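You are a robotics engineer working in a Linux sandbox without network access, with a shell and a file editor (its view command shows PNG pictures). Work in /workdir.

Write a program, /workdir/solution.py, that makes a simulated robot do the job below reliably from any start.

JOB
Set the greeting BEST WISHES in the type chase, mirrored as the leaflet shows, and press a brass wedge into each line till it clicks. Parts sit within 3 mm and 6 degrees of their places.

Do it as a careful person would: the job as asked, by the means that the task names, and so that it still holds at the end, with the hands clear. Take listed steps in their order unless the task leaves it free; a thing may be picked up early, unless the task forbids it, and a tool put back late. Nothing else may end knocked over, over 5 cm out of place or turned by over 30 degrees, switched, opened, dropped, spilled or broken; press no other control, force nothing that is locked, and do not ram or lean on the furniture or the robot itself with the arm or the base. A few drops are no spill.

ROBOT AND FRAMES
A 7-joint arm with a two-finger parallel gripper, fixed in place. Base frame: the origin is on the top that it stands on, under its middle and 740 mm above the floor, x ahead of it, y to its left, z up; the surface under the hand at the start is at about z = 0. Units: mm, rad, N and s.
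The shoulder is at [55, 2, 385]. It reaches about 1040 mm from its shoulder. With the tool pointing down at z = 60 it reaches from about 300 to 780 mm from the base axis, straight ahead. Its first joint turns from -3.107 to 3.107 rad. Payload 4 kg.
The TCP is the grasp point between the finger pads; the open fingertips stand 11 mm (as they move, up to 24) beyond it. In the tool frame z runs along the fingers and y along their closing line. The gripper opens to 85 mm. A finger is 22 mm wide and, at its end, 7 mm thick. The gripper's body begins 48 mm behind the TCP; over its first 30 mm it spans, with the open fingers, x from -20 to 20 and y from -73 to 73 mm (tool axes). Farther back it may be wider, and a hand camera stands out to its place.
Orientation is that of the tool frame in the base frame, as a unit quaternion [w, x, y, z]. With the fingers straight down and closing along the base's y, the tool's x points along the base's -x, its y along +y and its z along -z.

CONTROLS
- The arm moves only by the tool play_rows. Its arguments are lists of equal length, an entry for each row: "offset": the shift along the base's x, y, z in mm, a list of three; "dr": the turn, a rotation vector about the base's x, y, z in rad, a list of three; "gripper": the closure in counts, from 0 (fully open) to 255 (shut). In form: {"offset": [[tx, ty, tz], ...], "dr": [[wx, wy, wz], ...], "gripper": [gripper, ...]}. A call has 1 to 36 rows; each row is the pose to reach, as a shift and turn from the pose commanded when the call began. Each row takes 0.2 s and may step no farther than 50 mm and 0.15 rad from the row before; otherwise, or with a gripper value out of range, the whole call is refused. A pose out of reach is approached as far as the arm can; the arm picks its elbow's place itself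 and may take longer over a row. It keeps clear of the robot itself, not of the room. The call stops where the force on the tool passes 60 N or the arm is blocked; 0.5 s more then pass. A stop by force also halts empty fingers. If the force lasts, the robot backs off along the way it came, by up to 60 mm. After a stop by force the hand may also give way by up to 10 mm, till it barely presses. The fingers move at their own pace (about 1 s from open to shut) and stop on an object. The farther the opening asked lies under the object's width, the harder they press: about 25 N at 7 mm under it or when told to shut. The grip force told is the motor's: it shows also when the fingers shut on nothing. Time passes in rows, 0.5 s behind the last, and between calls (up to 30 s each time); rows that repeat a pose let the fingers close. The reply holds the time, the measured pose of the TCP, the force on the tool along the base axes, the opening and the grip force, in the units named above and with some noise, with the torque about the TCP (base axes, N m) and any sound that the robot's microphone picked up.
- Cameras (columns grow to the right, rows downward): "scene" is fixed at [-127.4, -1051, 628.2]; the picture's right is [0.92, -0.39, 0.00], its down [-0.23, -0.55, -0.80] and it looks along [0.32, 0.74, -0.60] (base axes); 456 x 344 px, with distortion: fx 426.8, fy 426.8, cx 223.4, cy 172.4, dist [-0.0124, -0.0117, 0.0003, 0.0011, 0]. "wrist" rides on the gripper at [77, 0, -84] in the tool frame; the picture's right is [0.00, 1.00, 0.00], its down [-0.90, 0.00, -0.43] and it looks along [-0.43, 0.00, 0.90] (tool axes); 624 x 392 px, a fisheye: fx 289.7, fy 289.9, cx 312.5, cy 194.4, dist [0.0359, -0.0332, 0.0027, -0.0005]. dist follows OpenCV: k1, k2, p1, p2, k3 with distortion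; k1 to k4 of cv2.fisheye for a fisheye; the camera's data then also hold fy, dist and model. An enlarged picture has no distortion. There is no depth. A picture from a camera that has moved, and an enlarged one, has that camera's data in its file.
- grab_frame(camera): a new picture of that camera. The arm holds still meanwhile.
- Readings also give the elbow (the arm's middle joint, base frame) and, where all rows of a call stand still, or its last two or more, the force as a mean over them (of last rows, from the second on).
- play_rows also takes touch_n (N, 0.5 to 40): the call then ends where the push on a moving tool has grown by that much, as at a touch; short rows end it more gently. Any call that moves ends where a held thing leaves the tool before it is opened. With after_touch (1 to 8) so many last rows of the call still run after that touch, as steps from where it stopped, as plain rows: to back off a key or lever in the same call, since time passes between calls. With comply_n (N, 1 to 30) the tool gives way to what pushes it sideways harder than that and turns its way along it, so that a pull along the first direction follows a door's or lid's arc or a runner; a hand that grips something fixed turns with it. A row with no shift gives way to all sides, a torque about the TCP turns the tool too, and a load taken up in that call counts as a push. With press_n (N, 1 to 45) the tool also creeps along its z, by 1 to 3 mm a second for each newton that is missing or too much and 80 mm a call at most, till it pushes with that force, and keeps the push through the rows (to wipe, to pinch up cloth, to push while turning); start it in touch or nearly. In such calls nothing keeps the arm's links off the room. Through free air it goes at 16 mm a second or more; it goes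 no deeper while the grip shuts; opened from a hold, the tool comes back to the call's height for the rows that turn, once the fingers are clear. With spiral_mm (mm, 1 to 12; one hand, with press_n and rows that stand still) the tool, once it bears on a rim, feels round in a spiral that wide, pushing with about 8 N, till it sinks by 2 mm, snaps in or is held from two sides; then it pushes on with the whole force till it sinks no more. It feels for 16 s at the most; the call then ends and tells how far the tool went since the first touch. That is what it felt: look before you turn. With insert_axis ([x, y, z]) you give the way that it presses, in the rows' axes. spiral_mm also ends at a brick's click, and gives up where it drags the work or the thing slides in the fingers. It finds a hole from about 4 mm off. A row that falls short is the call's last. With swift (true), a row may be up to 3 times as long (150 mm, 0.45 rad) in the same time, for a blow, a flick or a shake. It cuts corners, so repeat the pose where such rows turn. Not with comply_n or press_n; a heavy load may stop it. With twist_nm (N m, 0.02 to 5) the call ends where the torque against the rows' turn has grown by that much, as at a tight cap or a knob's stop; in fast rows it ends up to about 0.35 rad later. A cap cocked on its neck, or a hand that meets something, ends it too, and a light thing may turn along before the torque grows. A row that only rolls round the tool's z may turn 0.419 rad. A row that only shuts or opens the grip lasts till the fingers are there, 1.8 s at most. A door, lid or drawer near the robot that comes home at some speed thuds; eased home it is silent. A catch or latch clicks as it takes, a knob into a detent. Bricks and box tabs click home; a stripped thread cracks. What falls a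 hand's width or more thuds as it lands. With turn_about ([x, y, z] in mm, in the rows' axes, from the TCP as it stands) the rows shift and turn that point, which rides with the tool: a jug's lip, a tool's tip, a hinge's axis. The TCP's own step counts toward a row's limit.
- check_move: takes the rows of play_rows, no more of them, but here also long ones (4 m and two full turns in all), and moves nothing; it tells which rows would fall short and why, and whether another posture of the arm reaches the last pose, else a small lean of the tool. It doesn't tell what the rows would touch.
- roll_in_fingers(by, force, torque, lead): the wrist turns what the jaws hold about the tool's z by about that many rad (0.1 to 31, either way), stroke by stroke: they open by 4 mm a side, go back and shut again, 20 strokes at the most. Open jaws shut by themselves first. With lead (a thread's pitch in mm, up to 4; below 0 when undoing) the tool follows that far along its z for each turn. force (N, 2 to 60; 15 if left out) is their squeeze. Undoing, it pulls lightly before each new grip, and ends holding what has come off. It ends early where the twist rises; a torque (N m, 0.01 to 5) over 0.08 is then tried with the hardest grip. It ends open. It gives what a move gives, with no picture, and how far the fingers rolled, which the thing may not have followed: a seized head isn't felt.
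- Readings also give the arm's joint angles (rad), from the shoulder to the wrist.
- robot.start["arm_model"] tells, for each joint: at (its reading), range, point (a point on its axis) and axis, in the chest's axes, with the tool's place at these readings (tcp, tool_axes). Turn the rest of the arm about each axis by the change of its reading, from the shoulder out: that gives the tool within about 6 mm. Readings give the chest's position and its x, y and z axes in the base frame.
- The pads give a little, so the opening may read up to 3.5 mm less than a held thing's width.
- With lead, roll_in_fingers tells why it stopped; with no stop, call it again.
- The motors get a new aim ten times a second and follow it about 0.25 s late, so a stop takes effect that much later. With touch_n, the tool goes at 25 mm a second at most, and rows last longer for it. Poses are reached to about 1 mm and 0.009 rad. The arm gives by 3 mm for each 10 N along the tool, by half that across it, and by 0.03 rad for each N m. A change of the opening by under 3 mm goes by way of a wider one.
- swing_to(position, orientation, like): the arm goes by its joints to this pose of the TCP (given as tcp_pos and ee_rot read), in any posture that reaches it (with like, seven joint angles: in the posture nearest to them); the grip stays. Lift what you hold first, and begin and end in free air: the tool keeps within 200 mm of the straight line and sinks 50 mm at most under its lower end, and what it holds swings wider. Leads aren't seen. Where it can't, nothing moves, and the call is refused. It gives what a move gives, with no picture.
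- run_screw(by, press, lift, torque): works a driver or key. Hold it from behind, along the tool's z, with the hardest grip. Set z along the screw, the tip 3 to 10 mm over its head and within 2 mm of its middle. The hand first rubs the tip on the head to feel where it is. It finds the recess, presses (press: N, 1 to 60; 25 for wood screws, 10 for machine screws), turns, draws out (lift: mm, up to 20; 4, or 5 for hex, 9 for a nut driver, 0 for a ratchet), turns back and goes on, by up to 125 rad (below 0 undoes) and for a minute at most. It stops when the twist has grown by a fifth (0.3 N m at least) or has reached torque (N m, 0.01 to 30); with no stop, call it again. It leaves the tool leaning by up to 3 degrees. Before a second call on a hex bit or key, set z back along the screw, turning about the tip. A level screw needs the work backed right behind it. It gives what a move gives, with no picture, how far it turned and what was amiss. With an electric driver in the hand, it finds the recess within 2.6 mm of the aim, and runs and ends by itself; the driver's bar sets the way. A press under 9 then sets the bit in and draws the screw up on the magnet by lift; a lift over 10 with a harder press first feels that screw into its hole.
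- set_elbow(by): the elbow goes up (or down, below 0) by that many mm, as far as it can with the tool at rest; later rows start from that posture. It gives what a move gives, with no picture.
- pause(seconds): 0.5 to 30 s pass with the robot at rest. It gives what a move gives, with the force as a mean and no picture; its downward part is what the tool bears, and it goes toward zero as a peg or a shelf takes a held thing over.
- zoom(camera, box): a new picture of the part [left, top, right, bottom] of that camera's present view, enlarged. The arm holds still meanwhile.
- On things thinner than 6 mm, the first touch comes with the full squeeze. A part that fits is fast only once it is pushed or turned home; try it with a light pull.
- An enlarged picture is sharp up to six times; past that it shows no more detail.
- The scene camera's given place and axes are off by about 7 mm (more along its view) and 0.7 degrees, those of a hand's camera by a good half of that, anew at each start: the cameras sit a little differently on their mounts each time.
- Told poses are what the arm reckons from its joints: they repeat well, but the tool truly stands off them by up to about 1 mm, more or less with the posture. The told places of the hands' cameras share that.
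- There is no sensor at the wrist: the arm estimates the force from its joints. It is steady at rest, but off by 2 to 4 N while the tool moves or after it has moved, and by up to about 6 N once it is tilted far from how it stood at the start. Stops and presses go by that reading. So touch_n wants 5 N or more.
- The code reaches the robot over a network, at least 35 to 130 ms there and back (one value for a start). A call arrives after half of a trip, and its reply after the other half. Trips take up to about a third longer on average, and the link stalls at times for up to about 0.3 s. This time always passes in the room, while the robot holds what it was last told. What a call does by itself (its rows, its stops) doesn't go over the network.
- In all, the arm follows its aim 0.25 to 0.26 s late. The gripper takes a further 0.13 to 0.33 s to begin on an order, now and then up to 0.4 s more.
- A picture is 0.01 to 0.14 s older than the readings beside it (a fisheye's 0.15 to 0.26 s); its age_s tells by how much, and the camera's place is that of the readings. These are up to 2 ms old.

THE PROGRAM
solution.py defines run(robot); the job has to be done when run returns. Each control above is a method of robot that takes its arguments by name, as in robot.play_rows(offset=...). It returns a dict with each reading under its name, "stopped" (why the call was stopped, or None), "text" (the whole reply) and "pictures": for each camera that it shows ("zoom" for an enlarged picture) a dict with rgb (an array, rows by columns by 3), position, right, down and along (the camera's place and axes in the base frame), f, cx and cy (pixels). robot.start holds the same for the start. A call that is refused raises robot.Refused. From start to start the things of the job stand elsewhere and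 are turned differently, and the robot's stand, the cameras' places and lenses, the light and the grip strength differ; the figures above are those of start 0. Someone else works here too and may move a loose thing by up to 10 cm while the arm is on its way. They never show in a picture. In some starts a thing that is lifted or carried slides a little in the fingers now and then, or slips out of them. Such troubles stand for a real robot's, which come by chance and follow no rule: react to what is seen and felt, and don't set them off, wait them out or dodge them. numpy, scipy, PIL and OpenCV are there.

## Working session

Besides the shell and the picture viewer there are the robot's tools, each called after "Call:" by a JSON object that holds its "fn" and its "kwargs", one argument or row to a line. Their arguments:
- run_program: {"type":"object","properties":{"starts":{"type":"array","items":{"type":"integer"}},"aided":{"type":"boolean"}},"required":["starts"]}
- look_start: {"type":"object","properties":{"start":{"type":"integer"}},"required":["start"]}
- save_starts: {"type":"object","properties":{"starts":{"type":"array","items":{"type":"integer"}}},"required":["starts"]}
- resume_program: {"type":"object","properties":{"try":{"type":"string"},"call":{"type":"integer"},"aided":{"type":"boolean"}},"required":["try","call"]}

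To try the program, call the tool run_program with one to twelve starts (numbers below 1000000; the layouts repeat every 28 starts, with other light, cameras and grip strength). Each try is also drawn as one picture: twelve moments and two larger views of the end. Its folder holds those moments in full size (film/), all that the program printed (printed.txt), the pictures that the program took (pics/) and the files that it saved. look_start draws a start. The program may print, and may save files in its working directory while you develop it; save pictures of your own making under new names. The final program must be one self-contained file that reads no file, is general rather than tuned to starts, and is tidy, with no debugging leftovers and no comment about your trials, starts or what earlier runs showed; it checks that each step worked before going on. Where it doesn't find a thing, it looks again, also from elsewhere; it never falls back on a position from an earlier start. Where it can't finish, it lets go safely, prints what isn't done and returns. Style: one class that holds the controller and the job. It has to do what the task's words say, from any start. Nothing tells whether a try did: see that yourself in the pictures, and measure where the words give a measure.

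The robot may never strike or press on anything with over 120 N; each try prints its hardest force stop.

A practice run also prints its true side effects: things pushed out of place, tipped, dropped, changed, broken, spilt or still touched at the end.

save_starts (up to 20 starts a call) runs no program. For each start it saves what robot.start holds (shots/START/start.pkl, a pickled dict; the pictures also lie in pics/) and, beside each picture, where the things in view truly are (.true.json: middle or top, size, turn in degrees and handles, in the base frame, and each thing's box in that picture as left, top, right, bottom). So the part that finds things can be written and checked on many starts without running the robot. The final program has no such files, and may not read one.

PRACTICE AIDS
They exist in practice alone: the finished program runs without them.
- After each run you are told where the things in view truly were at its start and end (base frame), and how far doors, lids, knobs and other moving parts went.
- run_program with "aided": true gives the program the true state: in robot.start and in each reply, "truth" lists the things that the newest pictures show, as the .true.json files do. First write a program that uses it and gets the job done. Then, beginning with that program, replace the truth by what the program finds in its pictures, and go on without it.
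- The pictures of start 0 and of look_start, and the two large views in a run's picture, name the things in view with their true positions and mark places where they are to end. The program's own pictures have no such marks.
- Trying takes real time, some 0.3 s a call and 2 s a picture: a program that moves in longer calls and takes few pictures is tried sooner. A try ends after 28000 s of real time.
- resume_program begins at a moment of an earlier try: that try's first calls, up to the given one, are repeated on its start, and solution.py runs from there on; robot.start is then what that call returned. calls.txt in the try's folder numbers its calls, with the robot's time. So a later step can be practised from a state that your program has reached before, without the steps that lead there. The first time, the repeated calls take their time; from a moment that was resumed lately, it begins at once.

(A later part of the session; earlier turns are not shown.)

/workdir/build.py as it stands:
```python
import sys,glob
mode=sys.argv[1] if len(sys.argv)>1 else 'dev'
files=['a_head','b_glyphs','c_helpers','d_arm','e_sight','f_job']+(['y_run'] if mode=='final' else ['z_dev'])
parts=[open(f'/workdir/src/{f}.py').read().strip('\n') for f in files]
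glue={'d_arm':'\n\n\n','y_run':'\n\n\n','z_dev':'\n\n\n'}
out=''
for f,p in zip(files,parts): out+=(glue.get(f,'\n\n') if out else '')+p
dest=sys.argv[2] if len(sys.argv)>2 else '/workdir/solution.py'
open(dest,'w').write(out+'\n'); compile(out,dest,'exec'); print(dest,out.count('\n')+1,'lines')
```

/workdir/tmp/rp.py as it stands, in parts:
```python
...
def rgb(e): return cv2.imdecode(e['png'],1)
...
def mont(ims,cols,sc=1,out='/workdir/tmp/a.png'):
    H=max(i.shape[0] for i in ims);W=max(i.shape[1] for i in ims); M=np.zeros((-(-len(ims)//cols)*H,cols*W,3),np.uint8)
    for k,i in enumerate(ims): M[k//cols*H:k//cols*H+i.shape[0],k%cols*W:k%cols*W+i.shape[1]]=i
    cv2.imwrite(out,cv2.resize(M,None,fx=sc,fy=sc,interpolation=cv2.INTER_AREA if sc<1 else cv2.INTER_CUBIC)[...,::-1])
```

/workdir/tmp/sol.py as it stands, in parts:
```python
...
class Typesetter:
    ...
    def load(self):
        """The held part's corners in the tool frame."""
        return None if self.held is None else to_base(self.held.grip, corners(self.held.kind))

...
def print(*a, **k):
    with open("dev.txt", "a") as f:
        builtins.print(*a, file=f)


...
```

Call:
{"fn": "run_program", "kwargs": {
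  "starts": [67,59,55,47,60,57,72,77]
}}

```text
start 67: the program ran to its end; ended at 744 s after 521 calls; force stops 0; side effects: none; picture: runs/032_start67/film.png
truly, at the start (base frame, mm): type chase middle [227.0, -466.0, 10.0], turned -82.0 degrees; flower block middle [225.0, -177.0, 16.0], turned 29.0 degrees; letter b block middle [109.0, -752.0, 16.0], turned 31.0 degrees; letter e block middle [79.0, -440.0, 12.0], turned 129.0 degrees; letter s block middle [241.0, -663.0, 16.0], turned 138.0 degrees; letter t block middle [345.0, -187.0, 12.0], turned -140.0 degrees; flower block middle [124.0, -479.0, 12.0], turned -50.0 degrees; letter w block middle [225.0, -312.0, 16.0], turned 117.0 degrees; letter i block middle [26.0, -674.0, 16.0], turned 13.0 degrees; letter s block middle [-5.0, -478.0, 12.0], turned 18.0 degrees; letter h block middle [251.0, -92.0, 12.0], turned 141.0 degrees; letter e block middle [432.0, -717.0, 12.0], turned 43.0 degrees; letter s block middle [121.0, -431.0, 12.0], turned 17.0 degrees; brass wedge middle [142.0, -242.0, 15.0], turned -118.0 degrees; brass wedge middle [-37.0, -424.0, 11.0], turned 153.0 degrees; cream type tray middle [178.0, -240.0, 6.0], turned -90.0 degrees
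truly, at the end (base frame, mm): type chase middle [227.0, -466.0, 10.0], turned -82.0 degrees; flower block middle [244.0, -425.0, 22.0], turned 97.0 degrees; letter b block middle [254.0, -498.0, 22.0], turned -83.0 degrees; letter e block middle [252.0, -480.0, 22.0], turned -83.0 degrees; letter s block middle [199.0, -429.0, 22.0], turned -83.0 degrees; letter t block middle [247.0, -445.0, 22.0], turned -83.0 degrees; flower block middle [257.0, -517.0, 22.0], turned -82.0 degrees; letter w block middle [211.0, -519.0, 22.0], turned -82.0 degrees; letter i block middle [209.0, -498.0, 22.0], turned 97.0 degrees; letter s block middle [207.0, -484.0, 22.0], turned -83.0 degrees; letter h block middle [205.0, -465.0, 22.0], turned -83.0 degrees; letter e block middle [202.0, -445.0, 22.0], turned -83.0 degrees; letter s block middle [249.0, -463.0, 22.0], turned -83.0 degrees; brass wedge middle [198.0, -413.0, 21.0], turned 97.0 degrees; brass wedge middle [242.0, -407.0, 21.0], turned 98.0 degrees; greeting leaflet middle [435.0, -454.0, 133.0], turned -93.0 degrees
END setbacks 0 open 0

start 59: the program ran to its end; ended at 619 s after 488 calls; force stops 0; side effects: none; picture: runs/032_start59/film.png
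truly, at the start (base frame, mm): type chase middle [305.0, -484.0, 10.0], turned 177.0 degrees; flower block middle [333.0, -377.0, 12.0], turned 45.0 degrees; letter b block middle [526.0, -727.0, 12.0], turned -84.0 degrees; letter e block middle [540.0, -237.0, 12.0], turned -113.0 degrees; letter s block middle [123.0, -574.0, 12.0], turned 94.0 degrees; letter t block middle [337.0, -248.0, 16.0], turned 124.0 degrees; flower block middle [385.0, -382.0, 12.0], turned 133.0 degrees; letter w block middle [451.0, -123.0, 12.0], turned 133.0 degrees; letter i block middle [128.0, -410.0, 12.0], turned 146.0 degrees; letter s block middle [377.0, -603.0, 16.0], turned 11.0 degrees; letter h block middle [417.0, -224.0, 16.0], turned -166.0 degrees; letter e block middle [89.0, -514.0, 12.0], turned 166.0 degrees; letter s block middle [443.0, -443.0, 12.0], turned 134.0 degrees; brass wedge middle [311.0, -101.0, 11.0], turned 90.0 degrees; brass wedge middle [349.0, -680.0, 15.0], turned -57.0 degrees; cream type tray middle [328.0, -240.0, 6.0], turned -90.0 degrees
truly, at the end (base frame, mm): type chase middle [305.0, -484.0, 10.0], turned 177.0 degrees; flower block middle [249.0, -502.0, 22.0], turned 177.0 degrees; letter b block middle [269.0, -504.0, 22.0], turned 177.0 degrees; letter e block middle [330.0, -463.0, 22.0], turned 176.0 degrees; letter s block middle [347.0, -464.0, 22.0], turned 176.0 degrees; letter t block middle [322.0, -507.0, 22.0], turned 177.0 degrees; flower block middle [342.0, -508.0, 22.0], turned 177.0 degrees; letter w block middle [256.0, -458.0, 22.0], turned 177.0 degrees; letter i block middle [277.0, -459.0, 22.0], turned 177.0 degrees; letter s block middle [304.0, -506.0, 22.0], turned 177.0 degrees; letter h block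 middle [310.0, -461.0, 22.0], turned 177.0 degrees; letter e block middle [287.0, -505.0, 22.0], turned 177.0 degrees; letter s block middle [291.0, -460.0, 22.0], turned 177.0 degrees; brass wedge middle [360.0, -509.0, 21.0], turned 176.0 degrees; brass wedge middle [363.0, -465.0, 21.0], turned -3.0 degrees; letter r block middle [298.0, -637.0, 16.0], turned -82.0 degrees
END setbacks 2 open 0

start 55: the program ran to its end; ended at 798 s after 584 calls; force stops 0; side effects: none; picture: runs/032_start55/film.png
truly, at the start (base frame, mm): type chase middle [223.0, -483.0, 10.0], turned 171.0 degrees; flower block middle [360.0, -407.0, 12.0], turned -143.0 degrees; letter b block middle [39.0, -575.0, 12.0], turned 117.0 degrees; letter e block middle [243.0, -285.0, 16.0], turned 90.0 degrees; letter s block middle [185.0, -721.0, 16.0], turned -26.0 degrees; letter t block middle [503.0, -169.0, 12.0], turned 84.0 degrees; flower block middle [494.0, -768.0, 12.0], turned 143.0 degrees; letter w block middle [360.0, -460.0, 12.0], turned -86.0 degrees; letter i block middle [380.0, -641.0, 16.0], turned -105.0 degrees; letter s block middle [34.0, -503.0, 12.0], turned 11.0 degrees; letter h block middle [340.0, -84.0, 12.0], turned -2.0 degrees; letter e block middle [505.0, -699.0, 12.0], turned 121.0 degrees; letter s block middle [169.0, -382.0, 12.0], turned -178.0 degrees; brass wedge middle [365.0, -355.0, 11.0], turned -66.0 degrees; brass wedge middle [298.0, -685.0, 15.0], turned 179.0 degrees; greeting leaflet middle [533.0, -445.0, 133.0], turned -90.0 degrees
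truly, at the end (base frame, mm): type chase middle [223.0, -483.0, 10.0], turned 171.0 degrees; flower block middle [165.0, -496.0, 22.0], turned 171.0 degrees; letter b block middle [185.0, -499.0, 22.0], turned 171.0 degrees; letter e block middle [203.0, -502.0, 22.0], turned 171.0 degrees; letter s block middle [267.0, -467.0, 22.0], turned 171.0 degrees; letter t block middle [237.0, -508.0, 22.0], turned 171.0 degrees; flower block middle [257.0, -511.0, 22.0], turned 171.0 degrees; letter w block middle [177.0, -453.0, 22.0], turned 171.0 degrees; letter i block middle [197.0, -456.0, 22.0], turned 171.0 degrees; letter s block middle [219.0, -505.0, 22.0], turned 171.0 degrees; letter h block middle [230.0, -461.0, 22.0], turned 171.0 degrees; letter e block middle [250.0, -464.0, 22.0], turned 171.0 degrees; letter s block middle [211.0, -458.0, 22.0], turned 171.0 degrees; brass wedge middle [275.0, -514.0, 21.0], turned -9.0 degrees; brass wedge middle [283.0, -470.0, 21.0], turned -9.0 degrees; letter r block middle [248.0, -646.0, 16.0], turned -82.0 degrees
END setbacks 4 open 0

start 47: the program ran to its end; ended at 624 s after 497 calls; force stops 0; side effects: none; picture: runs/032_start47/film.png
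truly, at the start (base frame, mm): type chase middle [449.0, 229.0, 10.0], turned 126.0 degrees; flower block middle [435.0, 454.0, 12.0], turned -83.0 degrees; letter b block middle [488.0, 434.0, 12.0], turned -167.0 degrees; letter e block middle [353.0, 452.0, 12.0], turned -87.0 degrees; letter s block middle [688.0, 189.0, 16.0], turned 26.0 degrees; letter t block middle [279.0, 361.0, 16.0], turned -112.0 degrees; flower block middle [692.0, 260.0, 16.0], turned -64.0 degrees; letter w block middle [173.0, 370.0, 16.0], turned -122.0 degrees; letter i block middle [369.0, 401.0, 12.0], turned -147.0 degrees; letter s block middle [399.0, 359.0, 12.0], turned -60.0 degrees; letter h block middle [238.0, 285.0, 16.0], turned 74.0 degrees; letter e block middle [669.0, 593.0, 12.0], turned 20.0 degrees; letter s block middle [516.0, 387.0, 12.0], turned -81.0 degrees; brass wedge middle [69.0, 373.0, 11.0], turned 82.0 degrees; brass wedge middle [473.0, 367.0, 11.0], turned 144.0 degrees; greeting leaflet middle [415.0, 585.0, 133.0], turned -1.0 degrees
truly, at the end (base frame, mm): type chase middle [449.0, 229.0, 10.0], turned 126.0 degrees; flower block middle [399.0, 260.0, 22.0], turned 126.0 degrees; letter b block middle [410.0, 244.0, 22.0], turned 126.0 degrees; letter e block middle [421.0, 229.0, 22.0], turned 126.0 degrees; letter s block middle [491.0, 209.0, 22.0], turned 126.0 degrees; letter t block middle [442.0, 201.0, 22.0], turned 126.0 degrees; flower block middle [454.0, 184.0, 22.0], turned -54.0 degrees; letter w block middle [438.0, 282.0, 22.0], turned 126.0 degrees; letter i block middle [450.0, 266.0, 22.0], turned 126.0 degrees; letter s block middle [431.0, 216.0, 22.0], turned 126.0 degrees; letter h block middle [469.0, 239.0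, 22.0], turned 126.0 degrees; letter e block middle [481.0, 222.0, 22.0], turned 126.0 degrees; letter s block middle [458.0, 254.0, 22.0], turned 126.0 degrees; brass wedge middle [501.0, 196.0, 21.0], turned -54.0 degrees; brass wedge middle [464.0, 169.0, 21.0], turned -54.0 degrees; cream type tray middle [240.0, 328.0, 6.0], turned 0.0 degrees
END setbacks 2 open 0

start 60: the program ran to its end; ended at 614 s after 477 calls; force stops 0; side effects: none; picture: runs/032_start60/film.png
truly, at the start (base frame, mm): type chase middle [393.0, -206.0, 10.0], turned -52.0 degrees; flower block middle [369.0, 49.0, 16.0], turned 85.0 degrees; letter b block middle [736.0, -328.0, 12.0], turned -2.0 degrees; letter e block middle [529.0, 26.0, 12.0], turned 80.0 degrees; letter s block middle [546.0, -97.0, 12.0], turned 129.0 degrees; letter t block middle [294.0, -103.0, 12.0], turned -122.0 degrees; flower block middle [917.0, -152.0, 12.0], turned 39.0 degrees; letter w block middle [515.0, -52.0, 12.0], turned -66.0 degrees; letter i block middle [625.0, -82.0, 12.0], turned 13.0 degrees; letter s block middle [428.0, -76.0, 12.0], turned -45.0 degrees; letter h block middle [209.0, 131.0, 12.0], turned 89.0 degrees; letter e block middle [506.0, -126.0, 12.0], turned 173.0 degrees; letter s block middle [454.0, 11.0, 12.0], turned -29.0 degrees; brass wedge middle [473.0, 270.0, 11.0], turned -91.0 degrees; brass wedge middle [573.0, -348.0, 11.0], turned 77.0 degrees; letter r block middle [626.0, -205.0, 16.0], turned -37.0 degrees
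truly, at the end (base frame, mm): type chase middle [393.0, -205.0, 10.0], turned -52.0 degrees; flower block middle [445.0, -235.0, 22.0], turned -52.0 degrees; letter b block middle [433.0, -219.0, 22.0], turned -52.0 degrees; letter e block middle [361.0, -200.0, 22.0], turned -52.0 degrees; letter s block middle [411.0, -191.0, 22.0], turned -52.0 degrees; letter t block middle [400.0, -177.0, 22.0], turned -52.0 degrees; flower block middle [388.0, -161.0, 22.0], turned -52.0 degrees; letter w block middle [406.0, -258.0, 22.0], turned -52.0 degrees; letter i block middle [394.0, -242.0, 22.0], turned -52.0 degrees; letter s block middle [385.0, -231.0, 22.0], turned -52.0 degrees; letter h block middle [373.0, -216.0, 22.0], turned -52.0 degrees; letter e block middle [421.0, -205.0, 22.0], turned -52.0 degrees; letter s block middle [351.0, -187.0, 22.0], turned -52.0 degrees; brass wedge middle [341.0, -174.0, 21.0], turned 127.0 degrees; brass wedge middle [376.0, -147.0, 21.0], turned 127.0 degrees; letter r block middle [626.0, -205.0, 16.0], turned -37.0 degrees
END setbacks 1 open 0

start 57: the program ran to its end; ended at 532 s after 420 calls; force stops 0; side effects: none; picture: runs/032_start57/film.png
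truly, at the start (base frame, mm): type chase middle [503.0, 209.0, 10.0], turned -48.0 degrees; flower block middle [696.0, 294.0, 16.0], turned 54.0 degrees; letter b block middle [506.0, 47.0, 12.0], turned 51.0 degrees; letter e block middle [660.0, 348.0, 16.0], turned 140.0 degrees; letter s block middle [473.0, 101.0, 12.0], turned -165.0 degrees; letter t block middle [588.0, 372.0, 16.0], turned -53.0 degrees; flower block middle [319.0, 171.0, 12.0], turned -153.0 degrees; letter w block middle [720.0, 350.0, 16.0], turned -142.0 degrees; letter i block middle [432.0, 134.0, 12.0], turned -84.0 degrees; letter s block middle [386.0, -160.0, 12.0], turned 15.0 degrees; letter h block middle [622.0, 105.0, 12.0], turned 49.0 degrees; letter e block middle [278.0, 44.0, 16.0], turned 57.0 degrees; letter s block middle [876.0, 173.0, 12.0], turned 89.0 degrees; brass wedge middle [624.0, 265.0, 15.0], turned -158.0 degrees; brass wedge middle [589.0, 60.0, 11.0], turned 106.0 degrees; greeting leaflet middle [708.0, -66.0, 133.0], turned -136.0 degrees
truly, at the end (base frame, mm): type chase middle [503.0, 209.0, 10.0], turned -48.0 degrees; flower block middle [555.0, 184.0, 22.0], turned -48.0 degrees; letter b block middle [542.0, 198.0, 22.0], turned -48.0 degrees; letter e block middle [531.0, 212.0, 22.0], turned -48.0 degrees; letter s block middle [519.0, 224.0, 22.0], turned -48.0 degrees; letter t block middle [507.0, 238.0, 22.0], turned -48.0 degrees; flower block middle [493.0, 253.0, 22.0], turned 132.0 degrees; letter w block middle [519.0, 157.0, 22.0], turned -48.0 degrees; letter i block middle [505.0, 172.0, 22.0], turned 132.0 degrees; letter s block middle [496.0, 183.0, 22.0], turned -48.0 degrees; letter h block middle [483.0, 197.0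, 22.0], turned -48.0 degrees; letter e block middle [470.0, 212.0, 22.0], turned -48.0 degrees; letter s block middle [459.0, 225.0, 22.0], turned -48.0 degrees; brass wedge middle [481.0, 267.0, 21.0], turned 132.0 degrees; brass wedge middle [448.0, 237.0, 21.0], turned 132.0 degrees; letter r block middle [396.0, 45.0, 16.0], turned -127.0 degrees
END setbacks 0 open 0

start 72: the program ran to its end; ended at 509 s after 421 calls; force stops 0; side effects: none; picture: runs/032_start72/film.png
truly, at the start (base frame, mm): type chase middle [614.0, 243.0, 10.0], turned -134.0 degrees; flower block middle [563.0, 425.0, 12.0], turned 119.0 degrees; letter b block middle [563.0, 332.0, 12.0], turned -74.0 degrees; letter e block middle [750.0, 334.0, 16.0], turned 145.0 degrees; letter s block middle [588.0, 98.0, 12.0], turned 97.0 degrees; letter t block middle [794.0, 547.0, 12.0], turned -36.0 degrees; flower block middle [508.0, 157.0, 12.0], turned -166.0 degrees; letter w block middle [737.0, 191.0, 12.0], turned 115.0 degrees; letter i block middle [408.0, 35.0, 16.0], turned 26.0 degrees; letter s block middle [474.0, 128.0, 12.0], turned 55.0 degrees; letter h block middle [803.0, 259.0, 16.0], turned 71.0 degrees; letter e block middle [340.0, 89.0, 16.0], turned -158.0 degrees; letter s block middle [437.0, 261.0, 12.0], turned -159.0 degrees; brass wedge middle [477.0, 215.0, 11.0], turned 166.0 degrees; brass wedge middle [246.0, 271.0, 11.0], turned 68.0 degrees; letter r block middle [420.0, 92.0, 16.0], turned -126.0 degrees
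truly, at the end (base frame, mm): type chase middle [615.0, 243.0, 10.0], turned -134.0 degrees; flower block middle [593.0, 188.0, 22.0], turned -134.0 degrees; letter b block middle [607.0, 202.0, 22.0], turned -134.0 degrees; letter e block middle [615.0, 275.0, 22.0], turned -134.0 degrees; letter s block middle [588.0, 247.0, 22.0], turned -134.0 degrees; letter t block middle [643.0, 241.0, 22.0], turned -134.0 degrees; flower block middle [658.0, 255.0, 22.0], turned -134.0 degrees; letter w block middle [564.0, 222.0, 22.0], turned -134.0 degrees; letter i block middle [578.0, 237.0, 22.0], turned 46.0 degrees; letter s block middle [627.0, 288.0, 22.0], turned -134.0 degrees; letter h block middle [601.0, 261.0, 22.0], turned -134.0 degrees; letter e block middle [619.0, 215.0, 22.0], turned -134.0 degrees; letter s block middle [631.0, 227.0, 22.0], turned -134.0 degrees; brass wedge middle [638.0, 299.0, 21.0], turned -133.0 degrees; brass wedge middle [670.0, 268.0, 21.0], turned 46.0 degrees; letter r block middle [420.0, 92.0, 16.0], turned -126.0 degrees
END setbacks 0 open 0

start 77: the program ran to its end; ended at 570 s after 441 calls; force stops 0; side effects: none; picture: runs/032_start77/film.png
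truly, at the start (base frame, mm): type chase middle [308.0, -460.0, 10.0], turned -90.0 degrees; flower block middle [222.0, -381.0, 12.0], turned 124.0 degrees; letter b block middle [86.0, -531.0, 12.0], turned -58.0 degrees; letter e block middle [506.0, -212.0, 12.0], turned -68.0 degrees; letter s block middle [396.0, -400.0, 12.0], turned 64.0 degrees; letter t block middle [177.0, -436.0, 12.0], turned 72.0 degrees; flower block middle [478.0, -754.0, 12.0], turned -116.0 degrees; letter w block middle [424.0, -544.0, 12.0], turned 148.0 degrees; letter i block middle [418.0, -459.0, 12.0], turned -85.0 degrees; letter s block middle [164.0, -523.0, 12.0], turned 112.0 degrees; letter h block middle [393.0, -314.0, 16.0], turned -161.0 degrees; letter e block middle [333.0, -567.0, 12.0], turned 82.0 degrees; letter s block middle [325.0, -321.0, 16.0], turned -39.0 degrees; brass wedge middle [506.0, -142.0, 11.0], turned -18.0 degrees; brass wedge middle [372.0, -779.0, 15.0], turned -154.0 degrees; greeting leaflet middle [592.0, -460.0, 133.0], turned -90.0 degrees
truly, at the end (base frame, mm): type chase middle [308.0, -460.0, 10.0], turned -90.0 degrees; flower block middle [330.0, -514.0, 22.0], turned 90.0 degrees; letter b block middle [330.0, -495.0, 22.0], turned -90.0 degrees; letter e block middle [285.0, -436.0, 22.0], turned -90.0 degrees; letter s block middle [286.0, -419.0, 22.0], turned -90.0 degrees; letter t block middle [330.0, -441.0, 22.0], turned -90.0 degrees; flower block middle [330.0, -421.0, 22.0], turned -89.0 degrees; letter w block middle [286.0, -510.0, 22.0], turned -90.0 degrees; letter i block middle [285.0, -489.0, 22.0], turned 90.0 degrees; letter s block middle [331.0, -460.0, 22.0], turned -90.0 degrees; letter h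 block middle [285.0, -456.0, 22.0], turned -90.0 degrees; letter e block middle [330.0, -476.0, 22.0], turned -90.0 degrees; letter s block middle [285.0, -475.0, 22.0], turned -90.0 degrees; brass wedge middle [330.0, -403.0, 21.0], turned -89.0 degrees; brass wedge middle [286.0, -403.0, 21.0], turned 90.0 degrees; cream type tray middle [326.0, -249.0, 6.0], turned -91.0 degrees
END setbacks 2 open 0
```

```bash
cd /workdir; for s in 67 59 55 47 60 57 72 77; do echo "== $s"; grep -E "Setback|drag|give up|askew|pop|search|chase|press$|seat .* 0\.[0-5][0-9]* " runs/032_start$s/dev.txt | cut -c1-150 | head -14; grep -c snap runs/032_start$s/dev.txt; done
```

```text
== 67
[502s #121] drag E [431.6, -717.3, -0.2] yaw 43.0 tilt 0.0 pull [-96.6, -25.9, 0.0] tool [-90.0, 10.0, 48.0]
[531s #128] drag E [423.8, -723.6, 8.7] yaw 36.6 tilt 90.4 pull [-96.6, -25.9, 0.0] tool [-70.0, 30.0, 36.0]
[536s #128]   ! stopped in row 12: touch None F [0.7, 0.0, 2.8] at [422.7, -727.6, 38.6] w 0.0  ['fetch', 'drag', 'drag', 'glide']
[563s #135]   askew: opening 31.3 -> 31.3
[611s #142]   askew: opening 25.7 -> 25.7
2
== 59
[67s #71]   give up: opening 15.7 width 24.0 spread 24.0 F [-0.2, 0.7, -0.7] off [0.3, -0.1, -0.3]
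Setback: the fingers did not get hold of the flower
[109s #76] drag B [525.7, -727.0, -0.2] yaw -84.5 tilt 0.1 pull [-50.0, -86.6, 0.0] tool [-120.0, 10.0, 48.0]
Setback: the flower is not where it was
2
== 55
[430s #113] drag E [506.1, -698.2, -0.1] yaw 120.8 tilt 0.1 pull [-56.6, -56.6, 0.0] tool [-100.0, 10.0, 48.0]
Setback: the wedge slipped out of the fingers
[599s #147]   askew: opening 28.4 -> 16.4
Setback: the wedge slipped out of the fingers
Setback: the hand finds no room at the wedge
[631s #159] drag wedge [308.5, -621.7, 10.9] yaw -98.9 tilt 90.0 pull [-10.4, -38.6, 0.0] tool [-70.0, 10.0, 0.0]
[636s #159]   ! stopped in row 10: touch None F [0.2, 0.6, 1.7] at [308.0, -620.3, 40.6] w 0.0  ['fetch', 'drag', 'drag', 'glide']
[660s #167]   give up: opening 16.4 width 24.0 spread 40.8 F [0.1, -1.1, 4.1] off [0.0, -1.5, 3.7]
Setback: the fingers did not get hold of the wedge
[680s #168] drag wedge [301.7, -659.3, 10.9] yaw -118.9 tilt 89.9 pull [-77.3, -20.7, 0.0] tool [-70.0, 10.0, 0.0]
2
== 47
[116s #69]   seat B [1.3, -0.1, 0.7] [0.0, -0.0, 0.5] 0.34 0.58
[119s #71]   seat B [-0.3, 0.3, 0.3] [-0.0, -0.0, 0.2] 0.45 0.56
[122s #73]   seat B [0.0, -0.0, -0.0] [-0.0, 0.0, -0.0] 0.0 0.0
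[124s #75]   seat B [-0.4, 0.0, 0.1] [0.0, 0.0, -0.4] 0.3 0.49
Setback: the B is not in its place
[126s #84]   seat B [-0.5, 0.1, 0.0] [0.1, 0.1, -1.0] 0.34 0.61
[135s #85]   seat B [0.5, -0.3, -0.0] [-0.1, 0.5, 2.6] 0.33 0.6
Setback: the E is not where it was
[471s #138] drag E [669.2, 592.3, -0.0] yaw 19.3 tilt 0.0 pull [62.5, -108.3, 0.0] tool [180.0, -0.0, -48.0]
2
== 60
Setback: the flower is not where it was
2
== 57
2
== 72
[455s #120] search wedge
2
== 77
[149s #77]   give up: opening 15.5 width 24.0 spread 24.0 F [0.0, -0.7, 0.7] off [0.0, 0.5, -0.1]
Setback: the fingers did not get hold of the S
Setback: the S is not where it was
2
```

```bash
cd /workdir/tmp && python3 ../build.py dev sol.py >/dev/null; sed -n '/#6[5-9]/,/#9[0-9]/p' ../runs/032_start47/dev.txt | cut -c1-150 | head -24; sed -n '/wedge slipped/,$p' ../runs/032_start55/dev.txt | cut -c1-150 | head -32; cat > t40.py <<'E'
from rp import *
T,L=load('032_start47'); ims=[]
for i in (65,66,68,70,84,85):
    e=L[i]; print(i,e['by'][-2:]); im=rgb(e).copy(); cv2.putText(im,str(i),(10,40),0,1.2,(255,0,0),2); ims.append(im)
T,L=load('032_start55')
for i in (146,148,158,166,167,168):
    e=L[i]; print(i,e['by'][-2:]); im=rgb(e).copy(); cv2.putText(im,str(i),(10,40),0,1.2,(255,0,0),2); ims.append(im)
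mont(ims,6,0.5)
E
python3 t40.py
```

```text
[96s #66] pick B [488.2, 433.9, -0.1] yaw -167.1 tilt 0.4 score 0.81 cost 0.2 open 40 tool [13.0, -0.0, 0.0]
[105s #67]   hold True [1.6, 0.7, -1.6] [0.0, 2.8, 0.1] w 24.0
[107s #68]   ! stopped in row 2: touch None F [1.6, -0.3, 2.5] at [415.0, 239.6, 66.6] w 24.0  ['attempt', 'step', 'set_part', 'glide']
[110s #68]   ! stopped in row 4: touch None F [-0.1, -2.1, 0.6] at [416.4, 236.5, 44.2] w 24.0  ['attempt', 'step', 'set_part', 'glide']
[113s #68]   ! stopped in row 8: touch None F [3.1, -2.5, 0.2] at [416.9, 237.0, 44.7] w 24.0  ['attempt', 'step', 'set_part', 'glide']
[116s #69]   seat B [1.3, -0.1, 0.7] [0.0, -0.0, 0.5] 0.34 0.58
[119s #71]   seat B [-0.3, 0.3, 0.3] [-0.0, -0.0, 0.2] 0.45 0.56
[122s #73]   seat B [0.0, -0.0, -0.0] [-0.0, 0.0, -0.0] 0.0 0.0
[124s #75]   seat B [-0.4, 0.0, 0.1] [0.0, 0.0, -0.4] 0.3 0.49
Setback: the B is not in its place
[126s #84]   seat B [-0.5, 0.1, 0.0] [0.1, 0.1, -1.0] 0.34 0.61
[135s #85]   seat B [0.5, -0.3, -0.0] [-0.1, 0.5, 2.6] 0.33 0.6
[137s #85] pick B [410.9, 244.8, 19.7] yaw 126.7 tilt 28.4 score 0.58 cost 4.4 open 40 tool [-54.0, -0.0, 2.0]
[143s #85] put_down B
[143s #86]   hold True [1.0, 0.2, 4.8] [-0.1, 4.7, 0.0] w 24.0
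[148s #88]   ! stopped in row 3: touch None F [-2.1, 1.4, 3.4] at [372.3, 128.1, 35.9] w 24.0  ['step', 'put_down', 'put_down', 'glide']
[157s #89] pick B [379.2, 120.9, -0.2] yaw 135.5 tilt 0.1 score 0.79 cost 0.8 open 40 tool [-44.0, -0.0, 0.0]
[165s #90]   hold True [1.9, 0.7, -1.5] [0.0, 3.1, 0.1] w 24.0
Setback: the wedge slipped out of the fingers
[593s #147] pick wedge [306.3, -631.9, 10.8] yaw 58.6 tilt 89.0 score 0.76 cost 10.0 open 51 tool [-158.0, -30.0, 0.0]
[599s #147]   ! stopped in row 3: the held thing left the tool; the commanded pose is now the measured one None F [-0.4, -1.0, 2.1] at [287.4, -646.1,
[599s #147]   askew: opening 28.4 -> 16.4
Setback: the wedge slipped out of the fingers
Setback: the hand finds no room at the wedge
[631s #159] drag wedge [308.5, -621.7, 10.9] yaw -98.9 tilt 90.0 pull [-10.4, -38.6, 0.0] tool [-70.0, 10.0, 0.0]
[636s #159]   ! stopped in row 10: touch None F [0.2, 0.6, 1.7] at [308.0, -620.3, 40.6] w 0.0  ['fetch', 'drag', 'drag', 'glide']
[656s #167] pick wedge [298.4, -658.5, 10.9] yaw -70.4 tilt 90.1 score 0.75 cost 10.8 open 57 tool [-176.0, -30.0, -0.0]
[660s #167]   give up: opening 16.4 width 24.0 spread 40.8 F [0.1, -1.1, 4.1] off [0.0, -1.5, 3.7]
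Setback: the fingers did not get hold of the wedge
[680s #168] drag wedge [301.7, -659.3, 10.9] yaw -118.9 tilt 89.9 pull [-77.3, -20.7, 0.0] tool [-70.0, 10.0, 0.0]
[703s #178] pick wedge [223.6, -684.2, 10.7] yaw -139.5 tilt 89.8 score 0.81 cost 24.7 open 40 tool [-114.0, 10.0, -0.0]
[712s #178] put_down wedge
[725s #182] pick wedge [109.2, -574.5, 6.8] yaw -121.1 tilt 89.7 score 0.82 cost 6.5 open 40 tool [-151.0, -30.0, 0.0]
[731s #182] put_down wedge
[747s #186] pick wedge [99.7, -579.5, -0.2] yaw 105.1 tilt 0.0 score 0.87 cost 0.2 open 40 tool [-75.0, -0.0, 0.0]
[764s #188]   ! None snap F [0.6, -0.4, 2.6] at [290.0, -471.3, 46.5] w 23.9  ['attempt', 'step', 'set_part', 'glide']
[798s #190]   seat S [0.0, -0.3, 0.0] [-0.2, -0.0, 1.6] 0.78 0.73
Both lines are set and their wedges have clicked.
[798s #190] END setbacks 4 open 0 cpu 73
65 ['fetch', 'confirm']
66 ['see_hold', 'see_hold']
68 ['step', 'set_part']
70 ['set_part', 'check_seats']
84 ['fetch', 'confirm']
85 ['see_hold', 'see_hold']
146 ['fetch', 'confirm']
148 ['step', 'scan']
158 ['fetch', 'confirm']
166 ['fetch', 'confirm']
167 ['fetch', 'confirm']
168 ['scan', 'look']
```

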